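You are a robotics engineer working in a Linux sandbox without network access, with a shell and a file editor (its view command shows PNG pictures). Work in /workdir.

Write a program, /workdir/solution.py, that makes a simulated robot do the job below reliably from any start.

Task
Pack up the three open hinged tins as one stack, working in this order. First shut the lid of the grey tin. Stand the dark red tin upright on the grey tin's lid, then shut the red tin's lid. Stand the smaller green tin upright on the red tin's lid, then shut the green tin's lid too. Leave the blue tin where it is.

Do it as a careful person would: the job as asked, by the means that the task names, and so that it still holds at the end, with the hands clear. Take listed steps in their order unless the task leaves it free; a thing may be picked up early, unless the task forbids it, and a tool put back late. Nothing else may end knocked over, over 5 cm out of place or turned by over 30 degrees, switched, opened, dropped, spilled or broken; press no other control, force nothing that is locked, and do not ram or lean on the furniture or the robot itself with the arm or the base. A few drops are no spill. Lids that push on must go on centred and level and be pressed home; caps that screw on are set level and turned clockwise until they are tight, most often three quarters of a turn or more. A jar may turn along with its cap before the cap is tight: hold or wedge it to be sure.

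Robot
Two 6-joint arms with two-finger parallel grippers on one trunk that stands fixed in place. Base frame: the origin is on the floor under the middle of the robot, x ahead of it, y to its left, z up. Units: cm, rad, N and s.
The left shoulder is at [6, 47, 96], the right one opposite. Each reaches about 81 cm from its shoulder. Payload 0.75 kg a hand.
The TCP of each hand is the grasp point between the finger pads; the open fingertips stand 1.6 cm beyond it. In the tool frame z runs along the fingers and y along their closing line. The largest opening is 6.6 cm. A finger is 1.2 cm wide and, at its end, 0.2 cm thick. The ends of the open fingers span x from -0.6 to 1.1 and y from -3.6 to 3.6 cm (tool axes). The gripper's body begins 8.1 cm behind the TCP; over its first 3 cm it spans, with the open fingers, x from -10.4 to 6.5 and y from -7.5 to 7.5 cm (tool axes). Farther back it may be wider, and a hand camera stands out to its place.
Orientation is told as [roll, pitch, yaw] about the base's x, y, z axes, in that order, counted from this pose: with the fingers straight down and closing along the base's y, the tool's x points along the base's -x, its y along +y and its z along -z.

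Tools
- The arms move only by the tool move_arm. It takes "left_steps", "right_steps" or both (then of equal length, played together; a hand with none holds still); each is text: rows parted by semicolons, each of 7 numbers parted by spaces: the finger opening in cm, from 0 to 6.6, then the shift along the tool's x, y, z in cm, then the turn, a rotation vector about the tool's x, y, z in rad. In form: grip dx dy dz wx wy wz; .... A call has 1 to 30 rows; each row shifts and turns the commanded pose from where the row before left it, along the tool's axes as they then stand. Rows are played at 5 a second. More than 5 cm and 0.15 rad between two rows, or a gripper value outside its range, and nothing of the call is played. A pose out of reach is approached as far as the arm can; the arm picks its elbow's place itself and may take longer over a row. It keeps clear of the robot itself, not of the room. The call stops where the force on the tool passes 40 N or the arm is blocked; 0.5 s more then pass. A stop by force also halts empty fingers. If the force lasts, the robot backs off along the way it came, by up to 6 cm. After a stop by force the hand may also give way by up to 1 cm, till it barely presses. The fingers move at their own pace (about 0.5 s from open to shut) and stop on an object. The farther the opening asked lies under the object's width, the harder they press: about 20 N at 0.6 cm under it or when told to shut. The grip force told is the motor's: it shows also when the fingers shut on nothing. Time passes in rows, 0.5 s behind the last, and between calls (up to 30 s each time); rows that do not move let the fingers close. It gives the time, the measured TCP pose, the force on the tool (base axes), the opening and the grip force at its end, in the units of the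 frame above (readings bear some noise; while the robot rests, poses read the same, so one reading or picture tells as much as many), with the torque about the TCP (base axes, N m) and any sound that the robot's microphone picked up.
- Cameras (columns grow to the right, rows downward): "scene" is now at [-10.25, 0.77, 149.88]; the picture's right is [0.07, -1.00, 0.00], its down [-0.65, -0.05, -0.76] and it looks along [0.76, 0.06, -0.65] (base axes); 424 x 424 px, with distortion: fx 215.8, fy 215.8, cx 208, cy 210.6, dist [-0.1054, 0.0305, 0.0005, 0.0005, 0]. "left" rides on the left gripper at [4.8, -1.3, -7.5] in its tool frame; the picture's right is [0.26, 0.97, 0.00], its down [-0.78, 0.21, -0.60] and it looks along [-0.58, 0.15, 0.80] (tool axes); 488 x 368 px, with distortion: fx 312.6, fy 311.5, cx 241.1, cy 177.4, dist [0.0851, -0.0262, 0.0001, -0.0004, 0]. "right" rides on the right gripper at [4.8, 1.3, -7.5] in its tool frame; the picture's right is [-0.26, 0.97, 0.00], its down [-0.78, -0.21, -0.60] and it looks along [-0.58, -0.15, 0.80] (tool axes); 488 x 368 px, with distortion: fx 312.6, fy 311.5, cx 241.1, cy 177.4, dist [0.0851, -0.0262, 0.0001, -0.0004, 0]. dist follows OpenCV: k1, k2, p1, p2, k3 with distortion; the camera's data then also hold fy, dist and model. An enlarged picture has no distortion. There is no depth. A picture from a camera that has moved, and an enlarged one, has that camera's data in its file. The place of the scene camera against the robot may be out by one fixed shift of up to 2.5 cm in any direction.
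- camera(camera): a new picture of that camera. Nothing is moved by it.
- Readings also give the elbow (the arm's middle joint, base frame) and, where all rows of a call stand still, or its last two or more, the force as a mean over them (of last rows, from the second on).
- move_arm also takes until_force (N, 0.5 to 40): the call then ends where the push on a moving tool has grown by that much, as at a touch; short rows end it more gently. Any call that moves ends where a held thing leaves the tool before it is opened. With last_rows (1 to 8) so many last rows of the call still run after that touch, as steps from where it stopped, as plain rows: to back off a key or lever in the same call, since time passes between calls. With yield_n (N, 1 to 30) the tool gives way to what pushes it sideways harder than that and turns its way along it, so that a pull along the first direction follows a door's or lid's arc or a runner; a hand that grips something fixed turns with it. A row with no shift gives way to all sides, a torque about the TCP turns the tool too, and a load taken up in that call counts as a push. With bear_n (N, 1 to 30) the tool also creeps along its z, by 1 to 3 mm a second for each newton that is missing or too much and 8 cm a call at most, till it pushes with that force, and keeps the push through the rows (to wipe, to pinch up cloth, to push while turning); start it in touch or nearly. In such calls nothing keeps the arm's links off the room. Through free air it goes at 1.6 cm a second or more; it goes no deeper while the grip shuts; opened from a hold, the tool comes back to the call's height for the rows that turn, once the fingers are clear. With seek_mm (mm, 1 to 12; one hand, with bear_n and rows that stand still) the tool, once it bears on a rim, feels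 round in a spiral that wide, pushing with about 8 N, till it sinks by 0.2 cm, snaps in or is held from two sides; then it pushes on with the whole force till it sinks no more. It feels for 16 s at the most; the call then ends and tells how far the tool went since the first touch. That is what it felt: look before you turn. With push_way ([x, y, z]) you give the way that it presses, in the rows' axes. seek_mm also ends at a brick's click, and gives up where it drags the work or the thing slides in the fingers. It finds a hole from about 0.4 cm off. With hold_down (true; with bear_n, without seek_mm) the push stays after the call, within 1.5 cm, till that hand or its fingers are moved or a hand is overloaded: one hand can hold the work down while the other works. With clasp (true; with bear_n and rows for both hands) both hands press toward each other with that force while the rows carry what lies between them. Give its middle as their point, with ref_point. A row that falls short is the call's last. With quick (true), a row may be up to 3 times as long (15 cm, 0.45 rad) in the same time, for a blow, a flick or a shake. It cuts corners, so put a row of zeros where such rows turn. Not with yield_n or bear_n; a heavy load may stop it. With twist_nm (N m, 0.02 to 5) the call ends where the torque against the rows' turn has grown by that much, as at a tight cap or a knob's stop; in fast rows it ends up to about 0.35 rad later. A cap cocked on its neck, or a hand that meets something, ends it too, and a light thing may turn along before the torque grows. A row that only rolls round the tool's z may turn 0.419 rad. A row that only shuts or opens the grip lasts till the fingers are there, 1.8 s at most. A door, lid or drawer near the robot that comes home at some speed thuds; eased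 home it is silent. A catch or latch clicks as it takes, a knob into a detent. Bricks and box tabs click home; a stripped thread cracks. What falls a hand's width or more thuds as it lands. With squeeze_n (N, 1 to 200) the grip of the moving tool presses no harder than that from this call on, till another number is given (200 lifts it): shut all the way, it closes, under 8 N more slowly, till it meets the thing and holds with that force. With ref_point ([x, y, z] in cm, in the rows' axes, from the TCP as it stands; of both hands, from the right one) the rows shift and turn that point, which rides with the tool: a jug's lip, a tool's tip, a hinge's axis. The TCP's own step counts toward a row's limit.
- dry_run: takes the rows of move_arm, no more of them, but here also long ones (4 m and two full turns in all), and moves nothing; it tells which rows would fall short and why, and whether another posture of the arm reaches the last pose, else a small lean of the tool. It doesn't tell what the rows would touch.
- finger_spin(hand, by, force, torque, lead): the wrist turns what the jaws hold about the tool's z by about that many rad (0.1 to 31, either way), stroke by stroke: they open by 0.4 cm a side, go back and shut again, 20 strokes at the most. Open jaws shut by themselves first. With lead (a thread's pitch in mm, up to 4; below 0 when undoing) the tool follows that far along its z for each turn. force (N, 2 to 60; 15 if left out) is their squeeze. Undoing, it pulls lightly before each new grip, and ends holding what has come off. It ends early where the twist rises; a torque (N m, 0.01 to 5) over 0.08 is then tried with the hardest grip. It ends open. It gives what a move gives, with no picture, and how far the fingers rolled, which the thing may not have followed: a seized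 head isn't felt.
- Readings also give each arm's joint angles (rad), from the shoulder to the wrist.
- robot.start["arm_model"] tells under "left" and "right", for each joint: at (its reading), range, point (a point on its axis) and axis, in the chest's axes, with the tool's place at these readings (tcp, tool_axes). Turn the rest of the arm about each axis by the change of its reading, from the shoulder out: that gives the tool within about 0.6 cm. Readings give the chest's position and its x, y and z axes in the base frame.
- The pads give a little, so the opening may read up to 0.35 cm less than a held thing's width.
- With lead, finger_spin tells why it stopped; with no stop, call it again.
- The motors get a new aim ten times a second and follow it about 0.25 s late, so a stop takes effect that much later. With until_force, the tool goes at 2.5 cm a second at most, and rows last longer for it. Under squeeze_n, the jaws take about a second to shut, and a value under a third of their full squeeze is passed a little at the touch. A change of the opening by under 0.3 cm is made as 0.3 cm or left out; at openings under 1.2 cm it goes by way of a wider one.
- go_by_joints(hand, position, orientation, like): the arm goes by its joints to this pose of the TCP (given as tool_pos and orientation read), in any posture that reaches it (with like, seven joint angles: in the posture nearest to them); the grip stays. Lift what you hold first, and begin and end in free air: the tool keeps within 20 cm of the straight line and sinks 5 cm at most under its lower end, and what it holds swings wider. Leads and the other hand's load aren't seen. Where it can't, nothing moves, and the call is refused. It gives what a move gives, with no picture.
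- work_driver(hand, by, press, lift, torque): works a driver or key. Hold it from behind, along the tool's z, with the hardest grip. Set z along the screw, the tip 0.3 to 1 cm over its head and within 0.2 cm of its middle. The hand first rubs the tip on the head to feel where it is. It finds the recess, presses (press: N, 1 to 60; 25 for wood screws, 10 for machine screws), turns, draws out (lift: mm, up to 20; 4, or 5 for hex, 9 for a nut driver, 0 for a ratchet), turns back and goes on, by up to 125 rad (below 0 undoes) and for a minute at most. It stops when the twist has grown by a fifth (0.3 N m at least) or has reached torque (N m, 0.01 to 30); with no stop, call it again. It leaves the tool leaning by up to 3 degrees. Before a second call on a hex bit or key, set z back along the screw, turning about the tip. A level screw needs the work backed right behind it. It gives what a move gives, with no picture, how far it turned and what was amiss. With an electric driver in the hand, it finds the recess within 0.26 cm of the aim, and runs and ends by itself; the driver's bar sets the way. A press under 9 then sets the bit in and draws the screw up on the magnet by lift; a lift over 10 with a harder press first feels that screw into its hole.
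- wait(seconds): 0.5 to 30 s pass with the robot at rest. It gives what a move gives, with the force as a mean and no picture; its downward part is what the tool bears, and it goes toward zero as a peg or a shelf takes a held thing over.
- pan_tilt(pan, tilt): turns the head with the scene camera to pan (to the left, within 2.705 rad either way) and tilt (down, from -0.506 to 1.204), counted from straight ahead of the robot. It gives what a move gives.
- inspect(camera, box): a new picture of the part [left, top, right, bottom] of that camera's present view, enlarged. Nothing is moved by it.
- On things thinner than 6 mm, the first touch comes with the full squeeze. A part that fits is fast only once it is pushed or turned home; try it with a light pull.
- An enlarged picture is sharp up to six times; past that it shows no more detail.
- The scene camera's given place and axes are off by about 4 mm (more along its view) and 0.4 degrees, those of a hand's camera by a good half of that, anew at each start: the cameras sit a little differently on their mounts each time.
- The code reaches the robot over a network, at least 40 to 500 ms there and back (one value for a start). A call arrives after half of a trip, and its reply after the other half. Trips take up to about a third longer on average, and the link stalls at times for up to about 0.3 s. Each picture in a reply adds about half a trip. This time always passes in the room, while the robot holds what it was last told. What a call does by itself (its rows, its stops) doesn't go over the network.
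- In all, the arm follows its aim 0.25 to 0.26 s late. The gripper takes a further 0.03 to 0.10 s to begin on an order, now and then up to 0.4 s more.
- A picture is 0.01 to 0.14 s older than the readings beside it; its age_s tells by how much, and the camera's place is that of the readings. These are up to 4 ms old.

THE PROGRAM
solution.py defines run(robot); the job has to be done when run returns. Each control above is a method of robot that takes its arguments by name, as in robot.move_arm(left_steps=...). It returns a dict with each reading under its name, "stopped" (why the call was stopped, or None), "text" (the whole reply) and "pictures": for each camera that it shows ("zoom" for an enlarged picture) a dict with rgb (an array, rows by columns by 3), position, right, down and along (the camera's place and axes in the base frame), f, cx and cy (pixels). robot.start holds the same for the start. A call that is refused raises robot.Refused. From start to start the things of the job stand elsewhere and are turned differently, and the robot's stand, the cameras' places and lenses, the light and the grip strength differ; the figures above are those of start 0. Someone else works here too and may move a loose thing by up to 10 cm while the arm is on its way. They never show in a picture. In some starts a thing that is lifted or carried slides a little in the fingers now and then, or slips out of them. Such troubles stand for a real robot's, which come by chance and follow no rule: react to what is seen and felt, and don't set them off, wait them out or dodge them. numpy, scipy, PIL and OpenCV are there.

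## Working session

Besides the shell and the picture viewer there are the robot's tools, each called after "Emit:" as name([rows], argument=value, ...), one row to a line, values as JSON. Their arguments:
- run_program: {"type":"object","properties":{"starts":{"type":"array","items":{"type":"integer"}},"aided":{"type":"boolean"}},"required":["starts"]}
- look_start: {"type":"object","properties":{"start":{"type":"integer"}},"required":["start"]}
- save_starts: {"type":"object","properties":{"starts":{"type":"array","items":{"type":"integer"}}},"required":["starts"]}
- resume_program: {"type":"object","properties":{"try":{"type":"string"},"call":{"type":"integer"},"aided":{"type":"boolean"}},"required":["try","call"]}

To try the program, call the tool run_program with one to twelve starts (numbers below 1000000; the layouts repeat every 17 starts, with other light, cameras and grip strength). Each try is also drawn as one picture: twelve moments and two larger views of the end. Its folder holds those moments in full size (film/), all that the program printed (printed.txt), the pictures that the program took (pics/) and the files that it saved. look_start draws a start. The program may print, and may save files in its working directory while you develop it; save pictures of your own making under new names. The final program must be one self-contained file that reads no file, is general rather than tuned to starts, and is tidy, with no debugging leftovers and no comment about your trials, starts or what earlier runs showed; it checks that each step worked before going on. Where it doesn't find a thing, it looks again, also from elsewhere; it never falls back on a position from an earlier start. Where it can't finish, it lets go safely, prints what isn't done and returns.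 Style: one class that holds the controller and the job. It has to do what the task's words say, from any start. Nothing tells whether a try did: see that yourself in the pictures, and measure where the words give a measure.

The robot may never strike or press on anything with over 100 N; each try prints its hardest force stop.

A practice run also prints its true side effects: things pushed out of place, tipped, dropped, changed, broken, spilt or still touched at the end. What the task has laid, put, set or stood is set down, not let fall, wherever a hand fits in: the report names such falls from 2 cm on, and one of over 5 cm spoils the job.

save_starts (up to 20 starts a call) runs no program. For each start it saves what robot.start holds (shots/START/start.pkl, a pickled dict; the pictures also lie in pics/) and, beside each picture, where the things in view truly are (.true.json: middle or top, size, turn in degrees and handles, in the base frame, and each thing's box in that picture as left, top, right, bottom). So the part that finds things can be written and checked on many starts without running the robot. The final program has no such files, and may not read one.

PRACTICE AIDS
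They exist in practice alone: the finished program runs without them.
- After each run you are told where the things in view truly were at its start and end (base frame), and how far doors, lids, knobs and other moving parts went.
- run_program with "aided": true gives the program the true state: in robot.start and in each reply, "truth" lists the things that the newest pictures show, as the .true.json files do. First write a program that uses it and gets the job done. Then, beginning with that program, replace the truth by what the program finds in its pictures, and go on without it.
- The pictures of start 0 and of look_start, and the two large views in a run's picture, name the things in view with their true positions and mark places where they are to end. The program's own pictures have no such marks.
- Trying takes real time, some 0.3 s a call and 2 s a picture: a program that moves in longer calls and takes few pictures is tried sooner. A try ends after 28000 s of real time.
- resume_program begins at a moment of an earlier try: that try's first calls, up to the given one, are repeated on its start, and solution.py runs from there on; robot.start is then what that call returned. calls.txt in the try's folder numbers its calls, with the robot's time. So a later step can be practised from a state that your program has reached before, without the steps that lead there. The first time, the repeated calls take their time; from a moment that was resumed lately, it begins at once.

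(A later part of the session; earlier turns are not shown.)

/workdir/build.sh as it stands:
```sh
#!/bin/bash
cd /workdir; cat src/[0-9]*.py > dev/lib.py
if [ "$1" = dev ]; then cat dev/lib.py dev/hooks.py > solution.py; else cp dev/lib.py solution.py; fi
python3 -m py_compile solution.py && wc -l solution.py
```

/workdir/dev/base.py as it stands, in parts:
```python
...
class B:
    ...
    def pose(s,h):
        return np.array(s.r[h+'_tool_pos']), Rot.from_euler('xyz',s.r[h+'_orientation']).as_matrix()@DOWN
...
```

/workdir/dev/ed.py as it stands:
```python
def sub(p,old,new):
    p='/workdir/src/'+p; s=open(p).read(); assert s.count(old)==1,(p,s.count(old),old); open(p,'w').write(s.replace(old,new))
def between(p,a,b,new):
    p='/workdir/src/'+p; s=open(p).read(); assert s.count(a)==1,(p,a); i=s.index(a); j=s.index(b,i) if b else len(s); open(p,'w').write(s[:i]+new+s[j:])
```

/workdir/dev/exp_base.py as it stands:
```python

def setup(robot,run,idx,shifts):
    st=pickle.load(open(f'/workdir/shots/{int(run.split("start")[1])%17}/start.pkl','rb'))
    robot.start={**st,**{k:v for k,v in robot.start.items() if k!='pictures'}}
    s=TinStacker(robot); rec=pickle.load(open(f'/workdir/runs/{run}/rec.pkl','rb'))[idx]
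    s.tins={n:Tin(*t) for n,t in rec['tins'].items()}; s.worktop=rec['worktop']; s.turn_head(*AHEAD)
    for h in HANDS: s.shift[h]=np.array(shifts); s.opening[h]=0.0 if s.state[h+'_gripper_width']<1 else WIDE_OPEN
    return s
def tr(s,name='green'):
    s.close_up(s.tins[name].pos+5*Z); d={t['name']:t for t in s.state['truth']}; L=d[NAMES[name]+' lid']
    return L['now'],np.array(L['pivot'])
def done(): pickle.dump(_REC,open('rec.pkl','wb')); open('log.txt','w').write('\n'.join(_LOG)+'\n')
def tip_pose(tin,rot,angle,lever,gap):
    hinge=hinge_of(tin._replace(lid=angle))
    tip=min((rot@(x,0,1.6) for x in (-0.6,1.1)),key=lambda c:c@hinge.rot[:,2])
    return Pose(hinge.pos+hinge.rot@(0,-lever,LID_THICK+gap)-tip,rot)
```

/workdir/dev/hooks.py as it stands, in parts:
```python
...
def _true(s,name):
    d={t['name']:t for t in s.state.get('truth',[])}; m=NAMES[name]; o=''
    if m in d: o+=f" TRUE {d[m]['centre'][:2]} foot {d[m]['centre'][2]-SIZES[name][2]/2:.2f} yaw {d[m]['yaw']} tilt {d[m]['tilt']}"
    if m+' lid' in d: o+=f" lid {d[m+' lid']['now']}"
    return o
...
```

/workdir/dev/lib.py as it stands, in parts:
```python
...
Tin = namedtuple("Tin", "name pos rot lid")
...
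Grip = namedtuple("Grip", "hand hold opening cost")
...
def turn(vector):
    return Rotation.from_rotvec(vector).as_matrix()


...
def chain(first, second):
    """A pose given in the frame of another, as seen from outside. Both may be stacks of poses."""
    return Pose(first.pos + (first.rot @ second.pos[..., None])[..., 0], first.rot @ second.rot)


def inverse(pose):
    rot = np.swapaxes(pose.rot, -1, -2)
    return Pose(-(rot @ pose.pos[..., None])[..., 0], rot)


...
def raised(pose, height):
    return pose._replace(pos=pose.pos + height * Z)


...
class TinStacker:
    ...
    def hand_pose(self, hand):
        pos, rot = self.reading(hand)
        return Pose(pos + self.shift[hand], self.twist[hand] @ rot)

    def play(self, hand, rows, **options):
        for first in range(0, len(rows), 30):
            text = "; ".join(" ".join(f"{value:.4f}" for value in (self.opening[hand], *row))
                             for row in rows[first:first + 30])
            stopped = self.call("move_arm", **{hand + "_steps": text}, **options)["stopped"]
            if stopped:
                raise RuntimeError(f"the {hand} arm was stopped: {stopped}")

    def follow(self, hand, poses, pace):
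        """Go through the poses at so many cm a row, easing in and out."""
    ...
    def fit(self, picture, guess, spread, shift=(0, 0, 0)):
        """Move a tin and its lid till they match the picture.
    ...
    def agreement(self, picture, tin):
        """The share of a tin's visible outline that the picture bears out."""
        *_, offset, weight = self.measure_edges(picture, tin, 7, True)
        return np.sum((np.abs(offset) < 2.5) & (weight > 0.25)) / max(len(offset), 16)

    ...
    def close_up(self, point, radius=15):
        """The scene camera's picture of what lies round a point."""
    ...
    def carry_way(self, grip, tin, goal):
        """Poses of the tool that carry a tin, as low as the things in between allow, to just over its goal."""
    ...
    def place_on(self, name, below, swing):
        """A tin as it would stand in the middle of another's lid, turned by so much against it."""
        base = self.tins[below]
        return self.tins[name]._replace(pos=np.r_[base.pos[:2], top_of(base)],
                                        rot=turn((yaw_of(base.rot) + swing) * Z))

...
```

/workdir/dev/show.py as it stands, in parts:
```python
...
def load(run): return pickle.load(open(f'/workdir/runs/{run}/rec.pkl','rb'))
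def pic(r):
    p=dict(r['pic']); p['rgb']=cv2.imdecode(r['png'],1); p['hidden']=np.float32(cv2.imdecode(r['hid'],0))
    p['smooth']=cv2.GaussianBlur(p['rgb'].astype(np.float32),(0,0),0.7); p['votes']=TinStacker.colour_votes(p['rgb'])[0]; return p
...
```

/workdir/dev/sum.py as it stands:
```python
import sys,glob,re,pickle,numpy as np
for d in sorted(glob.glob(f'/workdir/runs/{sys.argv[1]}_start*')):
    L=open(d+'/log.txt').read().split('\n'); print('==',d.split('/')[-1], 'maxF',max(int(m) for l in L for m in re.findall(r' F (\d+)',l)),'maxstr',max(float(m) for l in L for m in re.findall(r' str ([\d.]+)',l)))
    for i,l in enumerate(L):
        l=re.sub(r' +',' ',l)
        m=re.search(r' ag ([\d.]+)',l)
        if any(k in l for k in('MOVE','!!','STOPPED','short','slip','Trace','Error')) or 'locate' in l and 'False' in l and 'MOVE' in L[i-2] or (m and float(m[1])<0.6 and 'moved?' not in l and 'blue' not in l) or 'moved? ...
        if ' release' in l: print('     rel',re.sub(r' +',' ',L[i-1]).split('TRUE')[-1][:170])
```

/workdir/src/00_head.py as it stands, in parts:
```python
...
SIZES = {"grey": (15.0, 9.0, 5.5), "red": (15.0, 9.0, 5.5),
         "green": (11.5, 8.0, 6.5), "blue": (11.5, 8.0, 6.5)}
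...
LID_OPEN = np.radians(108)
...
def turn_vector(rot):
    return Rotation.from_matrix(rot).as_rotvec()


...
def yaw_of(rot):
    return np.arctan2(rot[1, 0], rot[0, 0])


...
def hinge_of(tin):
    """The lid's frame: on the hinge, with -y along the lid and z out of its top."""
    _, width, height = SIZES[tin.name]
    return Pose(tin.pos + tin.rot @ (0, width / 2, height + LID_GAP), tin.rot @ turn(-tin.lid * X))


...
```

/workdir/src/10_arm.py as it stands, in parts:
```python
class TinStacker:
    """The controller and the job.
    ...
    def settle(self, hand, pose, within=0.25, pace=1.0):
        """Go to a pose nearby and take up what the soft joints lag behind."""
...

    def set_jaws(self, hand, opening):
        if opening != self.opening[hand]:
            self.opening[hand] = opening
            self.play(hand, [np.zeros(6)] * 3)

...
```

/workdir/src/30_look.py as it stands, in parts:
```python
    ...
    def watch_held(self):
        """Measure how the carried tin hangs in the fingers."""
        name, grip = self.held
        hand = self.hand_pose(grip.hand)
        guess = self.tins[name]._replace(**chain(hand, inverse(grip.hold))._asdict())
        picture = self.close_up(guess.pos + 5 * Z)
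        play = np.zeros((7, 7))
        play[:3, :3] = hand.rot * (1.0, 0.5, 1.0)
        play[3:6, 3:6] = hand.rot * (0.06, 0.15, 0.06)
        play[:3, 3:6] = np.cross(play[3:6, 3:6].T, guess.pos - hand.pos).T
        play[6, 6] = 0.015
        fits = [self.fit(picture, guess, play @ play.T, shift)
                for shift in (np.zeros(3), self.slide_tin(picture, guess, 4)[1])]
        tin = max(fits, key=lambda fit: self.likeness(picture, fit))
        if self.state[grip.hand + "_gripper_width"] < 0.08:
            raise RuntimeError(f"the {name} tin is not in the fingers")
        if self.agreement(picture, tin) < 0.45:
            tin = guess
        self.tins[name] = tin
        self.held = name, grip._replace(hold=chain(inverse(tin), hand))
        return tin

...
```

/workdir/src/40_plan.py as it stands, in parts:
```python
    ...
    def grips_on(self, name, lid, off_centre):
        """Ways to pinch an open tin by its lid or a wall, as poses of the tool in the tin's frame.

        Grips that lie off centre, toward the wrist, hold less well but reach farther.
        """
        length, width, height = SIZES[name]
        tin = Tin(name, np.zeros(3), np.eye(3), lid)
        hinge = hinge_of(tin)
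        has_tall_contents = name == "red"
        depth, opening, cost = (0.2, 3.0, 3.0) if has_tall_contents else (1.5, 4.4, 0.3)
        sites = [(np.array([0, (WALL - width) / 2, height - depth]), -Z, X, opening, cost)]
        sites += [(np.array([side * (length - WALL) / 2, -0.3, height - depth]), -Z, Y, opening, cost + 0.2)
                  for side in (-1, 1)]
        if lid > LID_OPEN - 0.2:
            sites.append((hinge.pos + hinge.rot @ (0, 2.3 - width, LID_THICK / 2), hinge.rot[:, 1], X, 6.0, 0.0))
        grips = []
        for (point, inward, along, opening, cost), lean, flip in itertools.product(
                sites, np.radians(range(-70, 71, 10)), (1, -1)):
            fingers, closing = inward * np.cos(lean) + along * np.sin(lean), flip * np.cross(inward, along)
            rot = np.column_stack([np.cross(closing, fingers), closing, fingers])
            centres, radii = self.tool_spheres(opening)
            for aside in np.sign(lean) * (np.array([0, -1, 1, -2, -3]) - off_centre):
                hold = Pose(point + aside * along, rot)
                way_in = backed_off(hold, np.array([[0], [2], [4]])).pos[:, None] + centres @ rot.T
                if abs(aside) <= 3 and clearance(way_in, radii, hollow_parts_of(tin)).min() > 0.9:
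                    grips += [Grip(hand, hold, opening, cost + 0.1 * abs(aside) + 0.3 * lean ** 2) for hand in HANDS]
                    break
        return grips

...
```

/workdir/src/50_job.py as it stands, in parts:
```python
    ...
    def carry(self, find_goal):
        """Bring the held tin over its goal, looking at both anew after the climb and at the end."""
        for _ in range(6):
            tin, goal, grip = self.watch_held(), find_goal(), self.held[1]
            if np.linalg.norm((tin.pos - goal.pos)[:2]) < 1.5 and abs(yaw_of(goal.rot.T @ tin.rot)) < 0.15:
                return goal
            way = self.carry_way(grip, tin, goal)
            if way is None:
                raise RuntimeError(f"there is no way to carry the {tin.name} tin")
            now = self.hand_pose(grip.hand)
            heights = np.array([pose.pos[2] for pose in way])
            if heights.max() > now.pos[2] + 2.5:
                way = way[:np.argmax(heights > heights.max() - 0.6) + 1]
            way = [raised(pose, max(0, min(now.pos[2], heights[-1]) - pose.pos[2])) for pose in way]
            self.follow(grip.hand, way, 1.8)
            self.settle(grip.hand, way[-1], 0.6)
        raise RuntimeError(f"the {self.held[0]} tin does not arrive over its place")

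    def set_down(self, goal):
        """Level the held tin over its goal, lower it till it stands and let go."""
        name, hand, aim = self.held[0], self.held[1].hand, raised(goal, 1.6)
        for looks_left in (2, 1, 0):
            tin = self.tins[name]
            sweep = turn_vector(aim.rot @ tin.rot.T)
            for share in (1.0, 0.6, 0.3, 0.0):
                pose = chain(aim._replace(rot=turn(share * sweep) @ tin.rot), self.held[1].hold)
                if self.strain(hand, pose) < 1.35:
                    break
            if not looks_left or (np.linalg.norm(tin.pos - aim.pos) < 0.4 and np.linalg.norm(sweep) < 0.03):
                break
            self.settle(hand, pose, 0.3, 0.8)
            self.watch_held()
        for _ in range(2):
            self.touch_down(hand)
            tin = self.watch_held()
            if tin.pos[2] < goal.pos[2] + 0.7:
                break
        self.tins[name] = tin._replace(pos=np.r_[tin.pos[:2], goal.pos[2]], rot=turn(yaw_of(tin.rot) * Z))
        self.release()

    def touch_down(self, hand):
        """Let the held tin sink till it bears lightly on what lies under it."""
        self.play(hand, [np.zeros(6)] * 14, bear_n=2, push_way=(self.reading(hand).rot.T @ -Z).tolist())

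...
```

View /workdir/pics/s.png

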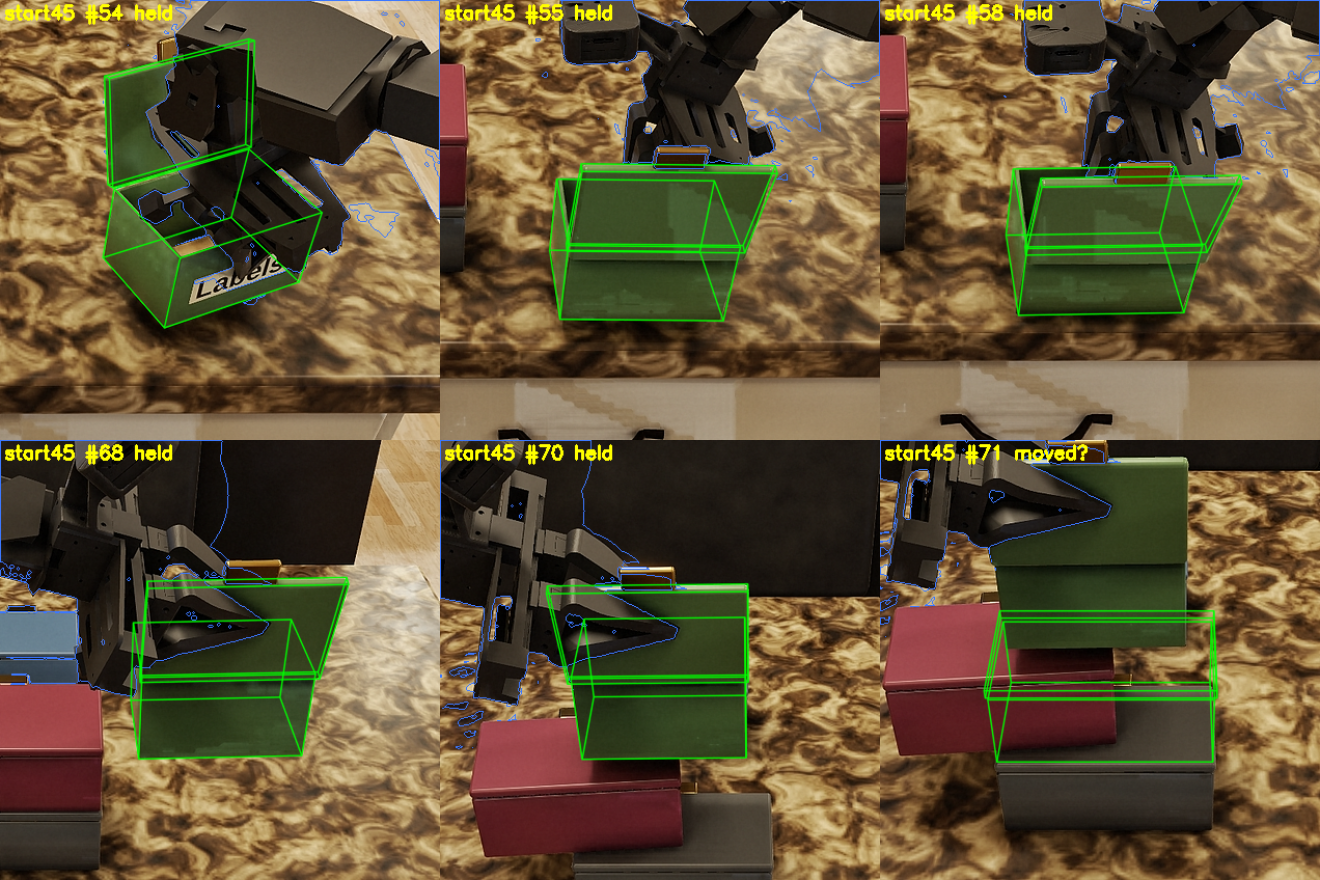

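```bash
cd /workdir && cat > dev/exp5.py <<'E'
def run(robot):
    s=setup(robot,'019_start45',69,[1.9,0.1,0]); hand='left'
    s.shift['right']=np.array([1.24,-.39,.57])
    tin=Tin('green',np.array([45.94,-10.51,107.5]),pickle.load(open('/workdir/runs/019_start45/rec.pkl','rb'))[68]['fit'][2],np.radians(107.3)); s.tins['green']=tin
    grip=Grip(hand,chain(inverse(tin),s.hand_pose(hand)),6.0,0); s.held='green',grip
    goal=s.place_on('green','red',0.0); way=s.carry_way(grip,tin,goal); now=s.hand_pose(hand)
    heights=np.array([p.pos[2] for p in way]); way=[raised(p,max(0,min(now.pos[2],heights[-1])-p.pos[2])) for p in way]
    print('way z',np.array([p.pos[2] for p in way]),now.pos)
    rows=[]; play=s.play; s.play=lambda h,r,**k: rows.extend(r); s.follow(hand,way,1.8); s.play=play
    for i in range(0,len(rows),2):
        s.play(hand,rows[i:i+2]); s.close_up(np.array([50,0,103.]),22); print(i,s.hand_pose(hand).pos,_true(s,'green'),'|',_true(s,'red')[:32],s.state[hand+'_force'])
E
cat dev/lib.py dev/hooks.py dev/exp_base.py dev/exp5.py > solution.py
```

```text
(no output)
```

Emit:
resume_program(try="019_start45", call=171, aided=true)

```text
start 45: the program ran to its end; ended at 238 s after 14 calls; force stops 0; side effects: labels tin lid is still touched; picture: runs/020_start45/film.png
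truly, at the start (base frame, cm): pocket change tin lid middle [43.3, 5.0, 101.4], turned to 108.0 degrees (shut 0.0, open 108.0); mending tin middle [47.6, 23.0, 94.2], turned 90.0 degrees; mending tin lid middle [41.3, 23.0, 101.4], turned to 108.0 degrees (shut 0.0, open 108.0); plant label tin middle [45.9, -23.5, 94.7], turned -69.0 degrees; plant label tin lid middle [51.1, -21.5, 101.9], turned to 108.0 degrees (shut 0.0, open 108.0); plant label middle [47.4, -22.7, 92.0], turned -69.0 degrees
truly, at the end (base frame, cm): pocket change tin lid middle [49.8, 5.0, 97.3], turned to -0.0 degrees (shut 0.0, open 108.0); mending tin middle [50.1, 5.3, 100.5], turned 90.0 degrees; mending tin lid middle [50.2, 5.3, 103.6], turned to -0.0 degrees (shut 0.0, open 108.0); plant label tin middle [50.9, 4.8, 107.9], turned 91.0 degrees; plant label tin lid middle [45.5, 4.6, 115.3], turned to 108.0 degrees (shut 0.0, open 108.0); pocket change tin middle [49.6, 5.0, 94.2], turned 90.0 degrees
truly, parts that move: pocket change tin lid turns from 0 (shut) to 108 (open) degrees: 108 at the start, -0 to 108 on the way, -0 at the end; mending tin lid turns from 0 (shut) to 108 (open) degrees: 108 at the start, -0 to 108 on the way, -0 at the end; plant label tin lid turns from 0 (shut) to 108 (open) degrees: 108 at the start, 91.7 to 108 on the way, 108 at the end; flower bulb tin lid turns from 0 (shut) to 108 (open) degrees: -0 at the start, -0 to -0 on the way, -0 at the end; food box cabinet drawer slides from 0 (shut) to 392 (open) mm: 0 at the start, 0 to 0 on the way, 0 at the end; pan cabinet drawer slides from 0 (shut) to 392 (open) mm: 0 at the start, 0 to 0 on the way, 0 at the end
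way z [118.45 118.92 118.9  118.87 118.84 118.32 118.29 118.26 118.24 118.21 118.18 118.15 118.13 118.1  118.11 118.08] [ 40.88 -10.69 119.24]
0 [ 41.85 -10.01 116.59]  TRUE [45.6, -9.5] foot 104.25 yaw 91.0 tilt 5 lid 108.0 |  TRUE [50.0, 5.0] foot 97.75 yaw [17.8, -22.9, 5.2]
2 [ 43.05  -6.75 116.47]  TRUE [46.9, -6.2] foot 104.25 yaw 91.0 tilt 4 lid 108.0 |  TRUE [50.1, 5.3] foot 97.75 yaw [18.7, -20.1, 5.0]
4 [ 44.1   -3.42 116.33]  TRUE [48.1, -2.9] foot 104.25 yaw 91.0 tilt 4 lid 108.0 |  TRUE [50.1, 5.3] foot 97.75 yaw [17.4, -18.0, 4.5]
6 [ 45.31   0.02 116.44]  TRUE [49.4, 0.6] foot 104.45 yaw 91.0 tilt 3 lid 108.0 |  TRUE [50.1, 5.3] foot 97.75 yaw [17.5, -15.6, 3.8]
8 [ 46.26   3.43 116.4 ]  TRUE [50.5, 4.0] foot 104.55 yaw 91.0 tilt 2 lid 108.0 |  TRUE [50.1, 5.3] foot 97.75 yaw [18.1, -14.1, 4.4]
10 [ 46.62   4.24 116.43]  TRUE [50.9, 4.8] foot 104.65 yaw 91.0 tilt 2 lid 108.0 |  TRUE [50.1, 5.3] foot 97.75 yaw [18.5, -13.8, 3.9]
```

```bash
cd /workdir && cat > dev/exp6.py <<'E'
def run(robot):
    s=setup(robot,'019_start45',54,[1.24,-.39,.57]); hand='right'
    s.shift['left']=np.array([1.9,0.1,0])
    tin=Tin(*pickle.load(open('/workdir/runs/019_start45/rec.pkl','rb'))[54]['fit']); s.tins['green']=tin
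    grip=Grip(hand,chain(inverse(tin),s.hand_pose(hand)),4.4,0); s.held='green',grip
    goal=tin._replace(pos=np.array([44,-16,91.41]),rot=turn(np.pi/2*Z)); way=s.carry_way(grip,tin,goal); now=s.hand_pose(hand)
    heights=np.array([p.pos[2] for p in way]); way=[raised(p,max(0,min(now.pos[2],heights[-1])-p.pos[2])) for p in way]
    rows=[]; play=s.play; s.play=lambda h,r,**k: rows.extend(r); s.follow(hand,way,1.8); s.play=play
    for i in range(0,len(rows),3):
        s.play(hand,rows[i:i+3]); s.close_up(np.array([45,-20,103.]),22); print(i,s.hand_pose(hand).pos,_true(s,'green'))
    done()
E
cat dev/lib.py dev/hooks.py dev/exp_base.py dev/exp6.py > solution.py
```

```text
(no output)
```

Emit:
resume_program(try="019_start45", call=130, aided=true)

```text
start 45: the program ran to its end; ended at 187 s after 20 calls; force stops 0; side effects: labels tin is still touched; picture: runs/021_start45/film.png
truly, at the start (base frame, cm): pocket change tin lid middle [43.3, 5.0, 101.4], turned to 108.0 degrees (shut 0.0, open 108.0); mending tin middle [47.6, 23.0, 94.2], turned 90.0 degrees; mending tin lid middle [41.3, 23.0, 101.4], turned to 108.0 degrees (shut 0.0, open 108.0); plant label tin middle [45.9, -23.5, 94.7], turned -69.0 degrees; plant label tin lid middle [51.1, -21.5, 101.9], turned to 108.0 degrees (shut 0.0, open 108.0); plant label middle [47.4, -22.7, 92.0], turned -69.0 degrees
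truly, at the end (base frame, cm): pocket change tin lid middle [49.8, 5.0, 97.3], turned to -0.0 degrees (shut 0.0, open 108.0); mending tin middle [50.0, 5.0, 100.5], turned 90.0 degrees; mending tin lid middle [50.2, 5.0, 103.6], turned to -0.0 degrees (shut 0.0, open 108.0); plant label tin middle [43.0, -15.2, 97.8], turned 90.0 degrees; plant label tin lid middle [38.4, -15.5, 105.2], turned to 88.9 degrees (shut 0.0, open 108.0); plant label middle [44.3, -15.2, 95.2], turned 92.0 degrees; plant label middle [42.0, -15.1, 95.1], turned 93.0 degrees; plant label middle [40.2, -15.2, 95.0], turned 89.0 degrees; pocket change tin middle [49.6, 5.0, 94.2], turned 90.0 degrees; food box cabinet drawer middle [58.5, -12.0, 76.9], slid to 0.0 (shut 0.0, open 39.2); flower bulb tin lid middle [71.8, 5.0, 98.4], turned to -0.0 degrees (shut 0.0, open 108.0); flower bulb tin middle [71.6, 5.0, 94.7], turned 90.0 degrees
truly, parts that move: pocket change tin lid turns from 0 (shut) to 108 (open) degrees: 108 at the start, -0 to 108 on the way, -0 at the end; mending tin lid turns from 0 (shut) to 108 (open) degrees: 108 at the start, -0 to 108 on the way, -0 at the end; plant label tin lid turns from 0 (shut) to 108 (open) degrees: 108 at the start, 88.9 to 108 on the way, 88.9 at the end; flower bulb tin lid turns from 0 (shut) to 108 (open) degrees: -0 at the start, -0 to -0 on the way, -0 at the end; food box cabinet drawer slides from 0 (shut) to 392 (open) mm: 0 at the start, 0 to 0 on the way, 0 at the end; pan cabinet drawer slides from 0 (shut) to 392 (open) mm: 0 at the start, 0 to 0 on the way, 0 at the end
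0 [ 44.87 -25.42  98.87]  TRUE [46.5, -22.3] foot 93.35 yaw -53.0 tilt 0 lid 88.9
3 [ 45.43 -25.22  98.92]  TRUE [46.1, -21.3] foot 93.45 yaw -34.0 tilt 0 lid 88.9
6 [ 46.13 -24.66  98.9 ]  TRUE [45.7, -20.3] foot 93.45 yaw -16.0 tilt 0 lid 88.9
9 [ 46.98 -23.89  98.85]  TRUE [45.4, -19.4] foot 93.35 yaw 2.0 tilt 1 lid 88.9
12 [ 47.46 -22.82  99.15]  TRUE [44.7, -18.6] foot 93.85 yaw 20.0 tilt 1 lid 88.9
15 [ 48.11 -21.17 100.11]  TRUE [44.3, -17.7] foot 94.75 yaw 39.0 tilt 3 lid 88.9
18 [ 48.36 -19.24 100.2 ]  TRUE [43.8, -16.7] foot 94.75 yaw 57.0 tilt 3 lid 88.9
21 [ 48.39 -17.32 100.2 ]  TRUE [43.4, -15.9] foot 94.75 yaw 75.0 tilt 3 lid 88.9
24 [ 48.04 -15.74 100.13]  TRUE [43.0, -15.2] foot 94.55 yaw 90.0 tilt 3 lid 88.9
```

```bash
cd /workdir && python3 dev/show.py 019_start45 53 54 021_start45 1 2 && python3 - <<'E'
import cv2
im=cv2.imread('/workdir/pics/s.png'); print(im.shape)
E
grep -h "lid 9[0-9]\.[0-9] w\|lid 10[0-5]\.[0-9] w\|lid 8[0-9]\.[0-9] w" runs/01[2-9]_*/log.txt -l
```

```text
(880, 1320, 3)
runs/012_start10/log.txt
runs/019_start45/log.txt
```

View /workdir/pics/s.png

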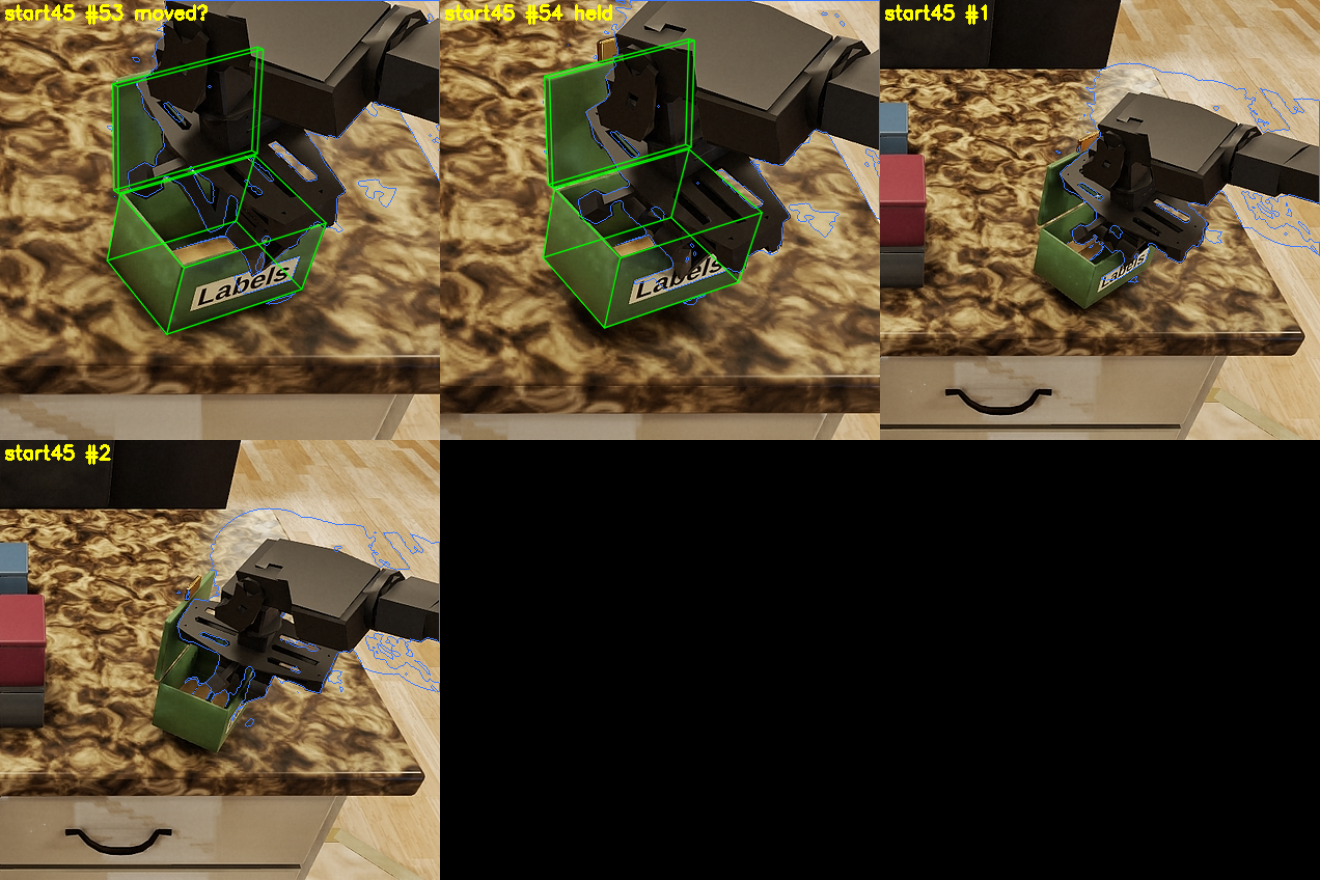

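```bash
cd /workdir/dev && python3 - <<'E'
from ed import *
sub('10_arm.py','''    def set_jaws(self''','''    def glide(self, hand, way):
        """Go along a way in short legs, without sinking below it.

        The soft arm sags as its joints change direction, most of all in setting out; each leg begins by making that good.
        """
        marks = sorted({0, *range(1, len(way), 3), len(way) - 1})
        for first, last in zip(marks, marks[1:]):
            now = self.hand_pose(hand)
            sag = way[first].pos[2] - now.pos[2]
            leg = [raised(pose, np.clip(-sag, 0, 1.5)) for pose in way[first + 1:last + 1]]
            self.follow(hand, [raised(now, max(sag, 0)), *leg], 1.8)

    def set_jaws(self''')
sub('50_job.py','''            way = [raised(pose, max(0, min(now.pos[2], heights[-1]) - pose.pos[2])) for pose in way]
            self.follow(grip.hand, way, 1.8)
            self.settle(grip.hand, way[-1], 0.6)
''','''            self.glide(grip.hand, [raised(pose, max(0, min(now.pos[2], heights[-1]) - pose.pos[2])) for pose in way])
''')
sub('50_job.py','raised(goal, 1.6)','raised(goal, 2.0)')
sub('50_job.py','[np.zeros(6)] * 14','[np.zeros(6)] * 17')
sub('30_look.py','''        play[6, 6] = 0.015
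''','''        play[6, 6] = 0.15
        if grip.hold.pos[2] > SIZES[name][2] + 1.5:
            axis = guess.rot[:, 0]
            sway = np.r_[np.cross(axis, guess.pos - hinge_of(guess).pos), axis, 1]
            play[:, 6] = sway * max(LID_OPEN - guess.lid, 0.015)
''')
sub('30_look.py','''"""Measure how the carried tin hangs in the fingers."""''','''"""Measure how the carried tin hangs in the fingers; held by its lid, it may swing down to the hinge's stop."""''')
sub('40_plan.py','if lid > LID_OPEN - 0.2:','if lid > LID_OPEN - 0.4:')
E
cd .. && ./build.sh dev && python3 - <<'E'
import sys; sys.path.insert(0,'/workdir/dev')
from show import *
rec=load('019_start45')
class R: start=pickle.load(open('/workdir/shots/11/start.pkl','rb'))
s=TinStacker(R); s.worktop=91.41
for i in (54,55,56,57,58):
    r=rec[i]; p=pic(r); s.tins={n:Tin(*t) for n,t in r['tins'].items()}; g=Tin(*r['fit'])._replace(lid=np.radians(106))
    sp=np.diag([1,1,1,.06,.06,.06,.15])**2; t=s.fit(p,g,sp); print(i,t.pos.round(1),np.degrees(turn_vector(turn(-yaw_of(t.rot)*Z)@t.rot)).round(1),np.degrees(t.lid).round(1),s.agreement(p,t))
E
```

```text
1240 solution.py
54 [ 47.7 -23.3  94.3] [-1.  -0.1 -0. ] 107.0 1.0
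55 [ 44.6 -14.9  93. ] [ 0.6 -1.   0. ] 93.4 0.9230769230769231
56 [ 44.6 -16.4  92.3] [-1.7  0.5  0. ] 100.3 0.9230769230769231
57 [ 44.4 -16.   92.8] [-1.8 -0.7 -0. ] 102.9 0.8717948717948718
58 [ 44.5 -16.   91.9] [-2.9  0.4  0. ] 98.8 0.9
```

Emit:
run_program(starts=[45], aided=true)

```text
start 45: the program ran to its end; ended at 306 s after 228 calls; force stops 0; side effects: none; picture: runs/022_start45/film.png
truly, at the start (base frame, cm): pocket change tin lid middle [43.3, 5.0, 101.4], turned to 108.0 degrees (shut 0.0, open 108.0); mending tin middle [47.6, 23.0, 94.2], turned 90.0 degrees; mending tin lid middle [41.3, 23.0, 101.4], turned to 108.0 degrees (shut 0.0, open 108.0); plant label tin middle [45.9, -23.5, 94.7], turned -69.0 degrees; plant label tin lid middle [51.1, -21.5, 101.9], turned to 108.0 degrees (shut 0.0, open 108.0); plant label middle [47.4, -22.7, 92.0], turned -69.0 degrees
truly, at the end (base frame, cm): pocket change tin lid middle [49.8, 5.0, 97.3], turned to -0.0 degrees (shut 0.0, open 108.0); mending tin middle [50.2, 4.6, 100.5], turned 90.0 degrees; mending tin lid middle [50.4, 4.6, 103.6], turned to -0.0 degrees (shut 0.0, open 108.0); plant label tin middle [51.2, 4.6, 107.3], turned 91.0 degrees; plant label tin lid middle [51.4, 4.6, 110.9], turned to -0.0 degrees (shut 0.0, open 108.0)
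truly, parts that move: pocket change tin lid turns from 0 (shut) to 108 (open) degrees: 108 at the start, -0 to 108 on the way, -0 at the end; mending tin lid turns from 0 (shut) to 108 (open) degrees: 108 at the start, -0 to 108 on the way, -0 at the end; plant label tin lid turns from 0 (shut) to 108 (open) degrees: 108 at the start, -0 to 108 on the way, -0 at the end; flower bulb tin lid turns from 0 (shut) to 108 (open) degrees: -0 at the start, -0 to -0 on the way, -0 at the end; food box cabinet drawer slides from 0 (shut) to 392 (open) mm: 0 at the start, 0 to 0 on the way, 0 at the end; pan cabinet drawer slides from 0 (shut) to 392 (open) mm: 0 at the start, 0 to 0 on the way, 0 at the end
The three tins are stacked and shut.
```

```bash
cd /workdir; python3 dev/sum.py 022; sed -e 's/  */ /g' runs/022_start45/log.txt | awk '/MOVE green/{n++} n>=1&&/jaws . 0.0/{f=1} /release/{f=0} /SHUT green/{exit} f{print}' | cut -c1-170 | grep -v moved | tail -28
```

```text
== 022_start45 maxF 31 maxstr 1.0
 62.2 MOVE red left  z [-0.64 -0.23 -0.73] x [-0.77 0.19 0.61] 6.0
     rel  [50.1, 4.6] foot 97.75 yaw 90.0 tilt 0 lid 108.0 w 0.65
 148.2 MOVE green right  z [ 0.34 0. -0.94] x [-0.94 -0. -0.34] 4.4
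 159.5 locate#50 right False [ 1.24 -0.39 0.56] [0. 0. 0.]
     rel  [42.3, -15.9] foot 91.45 yaw 90.0 tilt 0 lid 108.0 w 0.24
 207.8 MOVE green left  z [-0.94 -0.1 -0.33] x [ 0.34 -0.28 -0.9 ] 6.0
 216.5 locate#61 left False [ 1.89 0.07 -0. ] [0. 0. 0.]
     rel  [51.0, 4.6] foot 104.05 yaw 91.0 tilt 1 lid 108.0 w 0.65
 225.7 jaws l 0.0 0.66 32.5
 227.1 mv l [ 38.2 -16.21 105.4 ] err [ 0.03 0.01 -1.95] 2.1 F 11 str 0.64
 228.4 mv l [ 38.2 -16.21 105.4 ] err [-0.02 -0.05 -1.01] 1.1 F 10 str 0.62
 229.7 mv l [ 38.2 -16.21 105.4 ] err [-0.1 -0.04 0.07] 0.3 F 9 str 0.61
 229.7 held#64 green [ 43.18 -16.14 94.37] yaw 91.5 tilt 4.9 lid 107.7 ag 1.00 TRUE [41.9, -15.9] foot 94.05 yaw 92.0 tilt 5 lid 108.0 w 0.65
 231.9 mv l [ 38.51 -15.21 110.21] err [-0.2 -0.01 0.1 ] 0.4 F 10 str 0.74
 233.8 mv l [ 39.73 -12.11 116.81] err [-0.02 0.11 0.05] 0.5 F 11 str 0.93
 234.7 mv l [ 40.14 -11.07 117.84] err [-0.1 -0.09 0.03] 0.5 F 10 str 1.00
 234.7 held#66 green [ 45. -11.26 107.07] yaw 90.7 tilt 4.5 lid 107.9 ag 0.94 TRUE [43.6, -11.1] foot 106.65 yaw 91.0 tilt 4 lid 108.0 w 0.65
 236.3 mv l [ 40.46 -10.1 117.84] err [0.01 0.08 0.68] 1.0 F 31 str 0.92
 237.6 mv l [ 41.74 -6.94 118.44] err [ 0.23 -0.02 0.2 ] 0.4 F 30 str 0.73
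 238.8 mv l [ 43.02 -3.78 118.56] err [-0.01 0.18 0.06] 0.5 F 27 str 0.49
 240.2 mv l [ 44.31 -0.61 118.54] err [0.08 0.07 0.14] 0.4 F 25 str 0.38
 241.4 mv l [ 45.59 2.55 118.59] err [0.1 0.16 0.06] 0.2 F 24 str 0.27
 242.7 mv l [ 46.45 4.66 118.64] err [0.05 0. 0.01] 0.2 F 23 str 0.21
 242.7 held#68 green [ 52.21 4.85 108.46] yaw 90.7 tilt 0.3 lid 108.1 ag 0.90 TRUE [50.7, 4.9] foot 107.95 yaw 91.0 tilt 0 lid 108.0 w 0.65
 245.0 mv l [ 46.51 4.49 116.14] err [-0.22 0.15 0.53] 0.5 F 19 str 0.07
 245.9 mv l [ 46.51 4.49 116.14] err [-0.21 0.2 0.46] 0.6 F 5 str 0.06
 246.8 mv l [ 46.51 4.49 116.14] err [-0.14 0.19 0.46] 0.7 F 1 str 0.06
 246.8 held#70 green [ 52.18 4.81 106.52] yaw 89.9 tilt 0.8 lid 108.3 ag 0.86 TRUE [50.7, 4.9] foot 105.95 yaw 90.0 tilt 1 lid 108.0 w 0.65
 248.0 mv l [ 46.53 4.43 116.09] err [-0.06 0.14 0.15] 0.2 F 23 str 0.07
 248.0 held#71 green [ 52.08 4.86 106.03] yaw 90.3 tilt 0.3 lid 108.2 ag 0.90 TRUE [50.7, 4.9] foot 105.45 yaw 91.0 tilt 1 lid 108.0 w 0.65
 248.0 touching [ 46.46 4.57 116.24] [-17.3, 12.4, -9.0]
 252.4 touched [ 46.5 4.29 115.01] [12.1, -6.4, 13.8]
 252.4 held#72 green [ 52.48 4.57 104.69] yaw 90.4 tilt 1.4 lid 108.3 ag 0.90 TRUE [51.0, 4.6] foot 104.05 yaw 91.0 tilt 1 lid 108.0 w 0.65
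 252.4 touching [ 46.5 4.29 115.01] [12.1, -6.4, 13.8]
 256.9 touched [ 46.47 4.28 115. ] [-6.6, 4.4, 0.4]
 256.9 held#73 green [ 52.48 4.55 104.74] yaw 90.4 tilt 1.8 lid 108.2 ag 0.90 TRUE [51.0, 4.6] foot 104.05 yaw 91.0 tilt 1 lid 108.0 w 0.65
```

```bash
cd /workdir/dev && python3 - <<'E'
from ed import *
sub('50_job.py','goal.pos[2] + 0.7','goal.pos[2] + 1.0')
E
cd .. && ./build.sh dev; python3 -c "
import random; random.seed(5)
L=list(range(17)); random.shuffle(L)
for b in range(4):
    random.shuffle(L); print([17*random.randrange(100,58000)+l for l in L])" | tee dev/fresh.txt
```

```text
1240 solution.py
[142855, 149030, 3681, 972552, 7628, 235053, 863581, 241758, 186478, 973668, 187184, 324009, 351135, 223280, 602453, 977802, 756877]
[665688, 757000, 790131, 378158, 75256, 347022, 397604, 913623, 342686, 537315, 777584, 353527, 207556, 537845, 528162, 786788, 197929]
[696590, 220648, 134309, 843672, 275863, 914716, 516657, 385376, 572678, 396978, 586268, 281222, 865794, 517373, 122079, 658750, 835506]
[342812, 199427, 891617, 88810, 700030, 167564, 805123, 769514, 346296, 540701, 181659, 804011, 55782, 91895, 670903, 596116, 453908]
```

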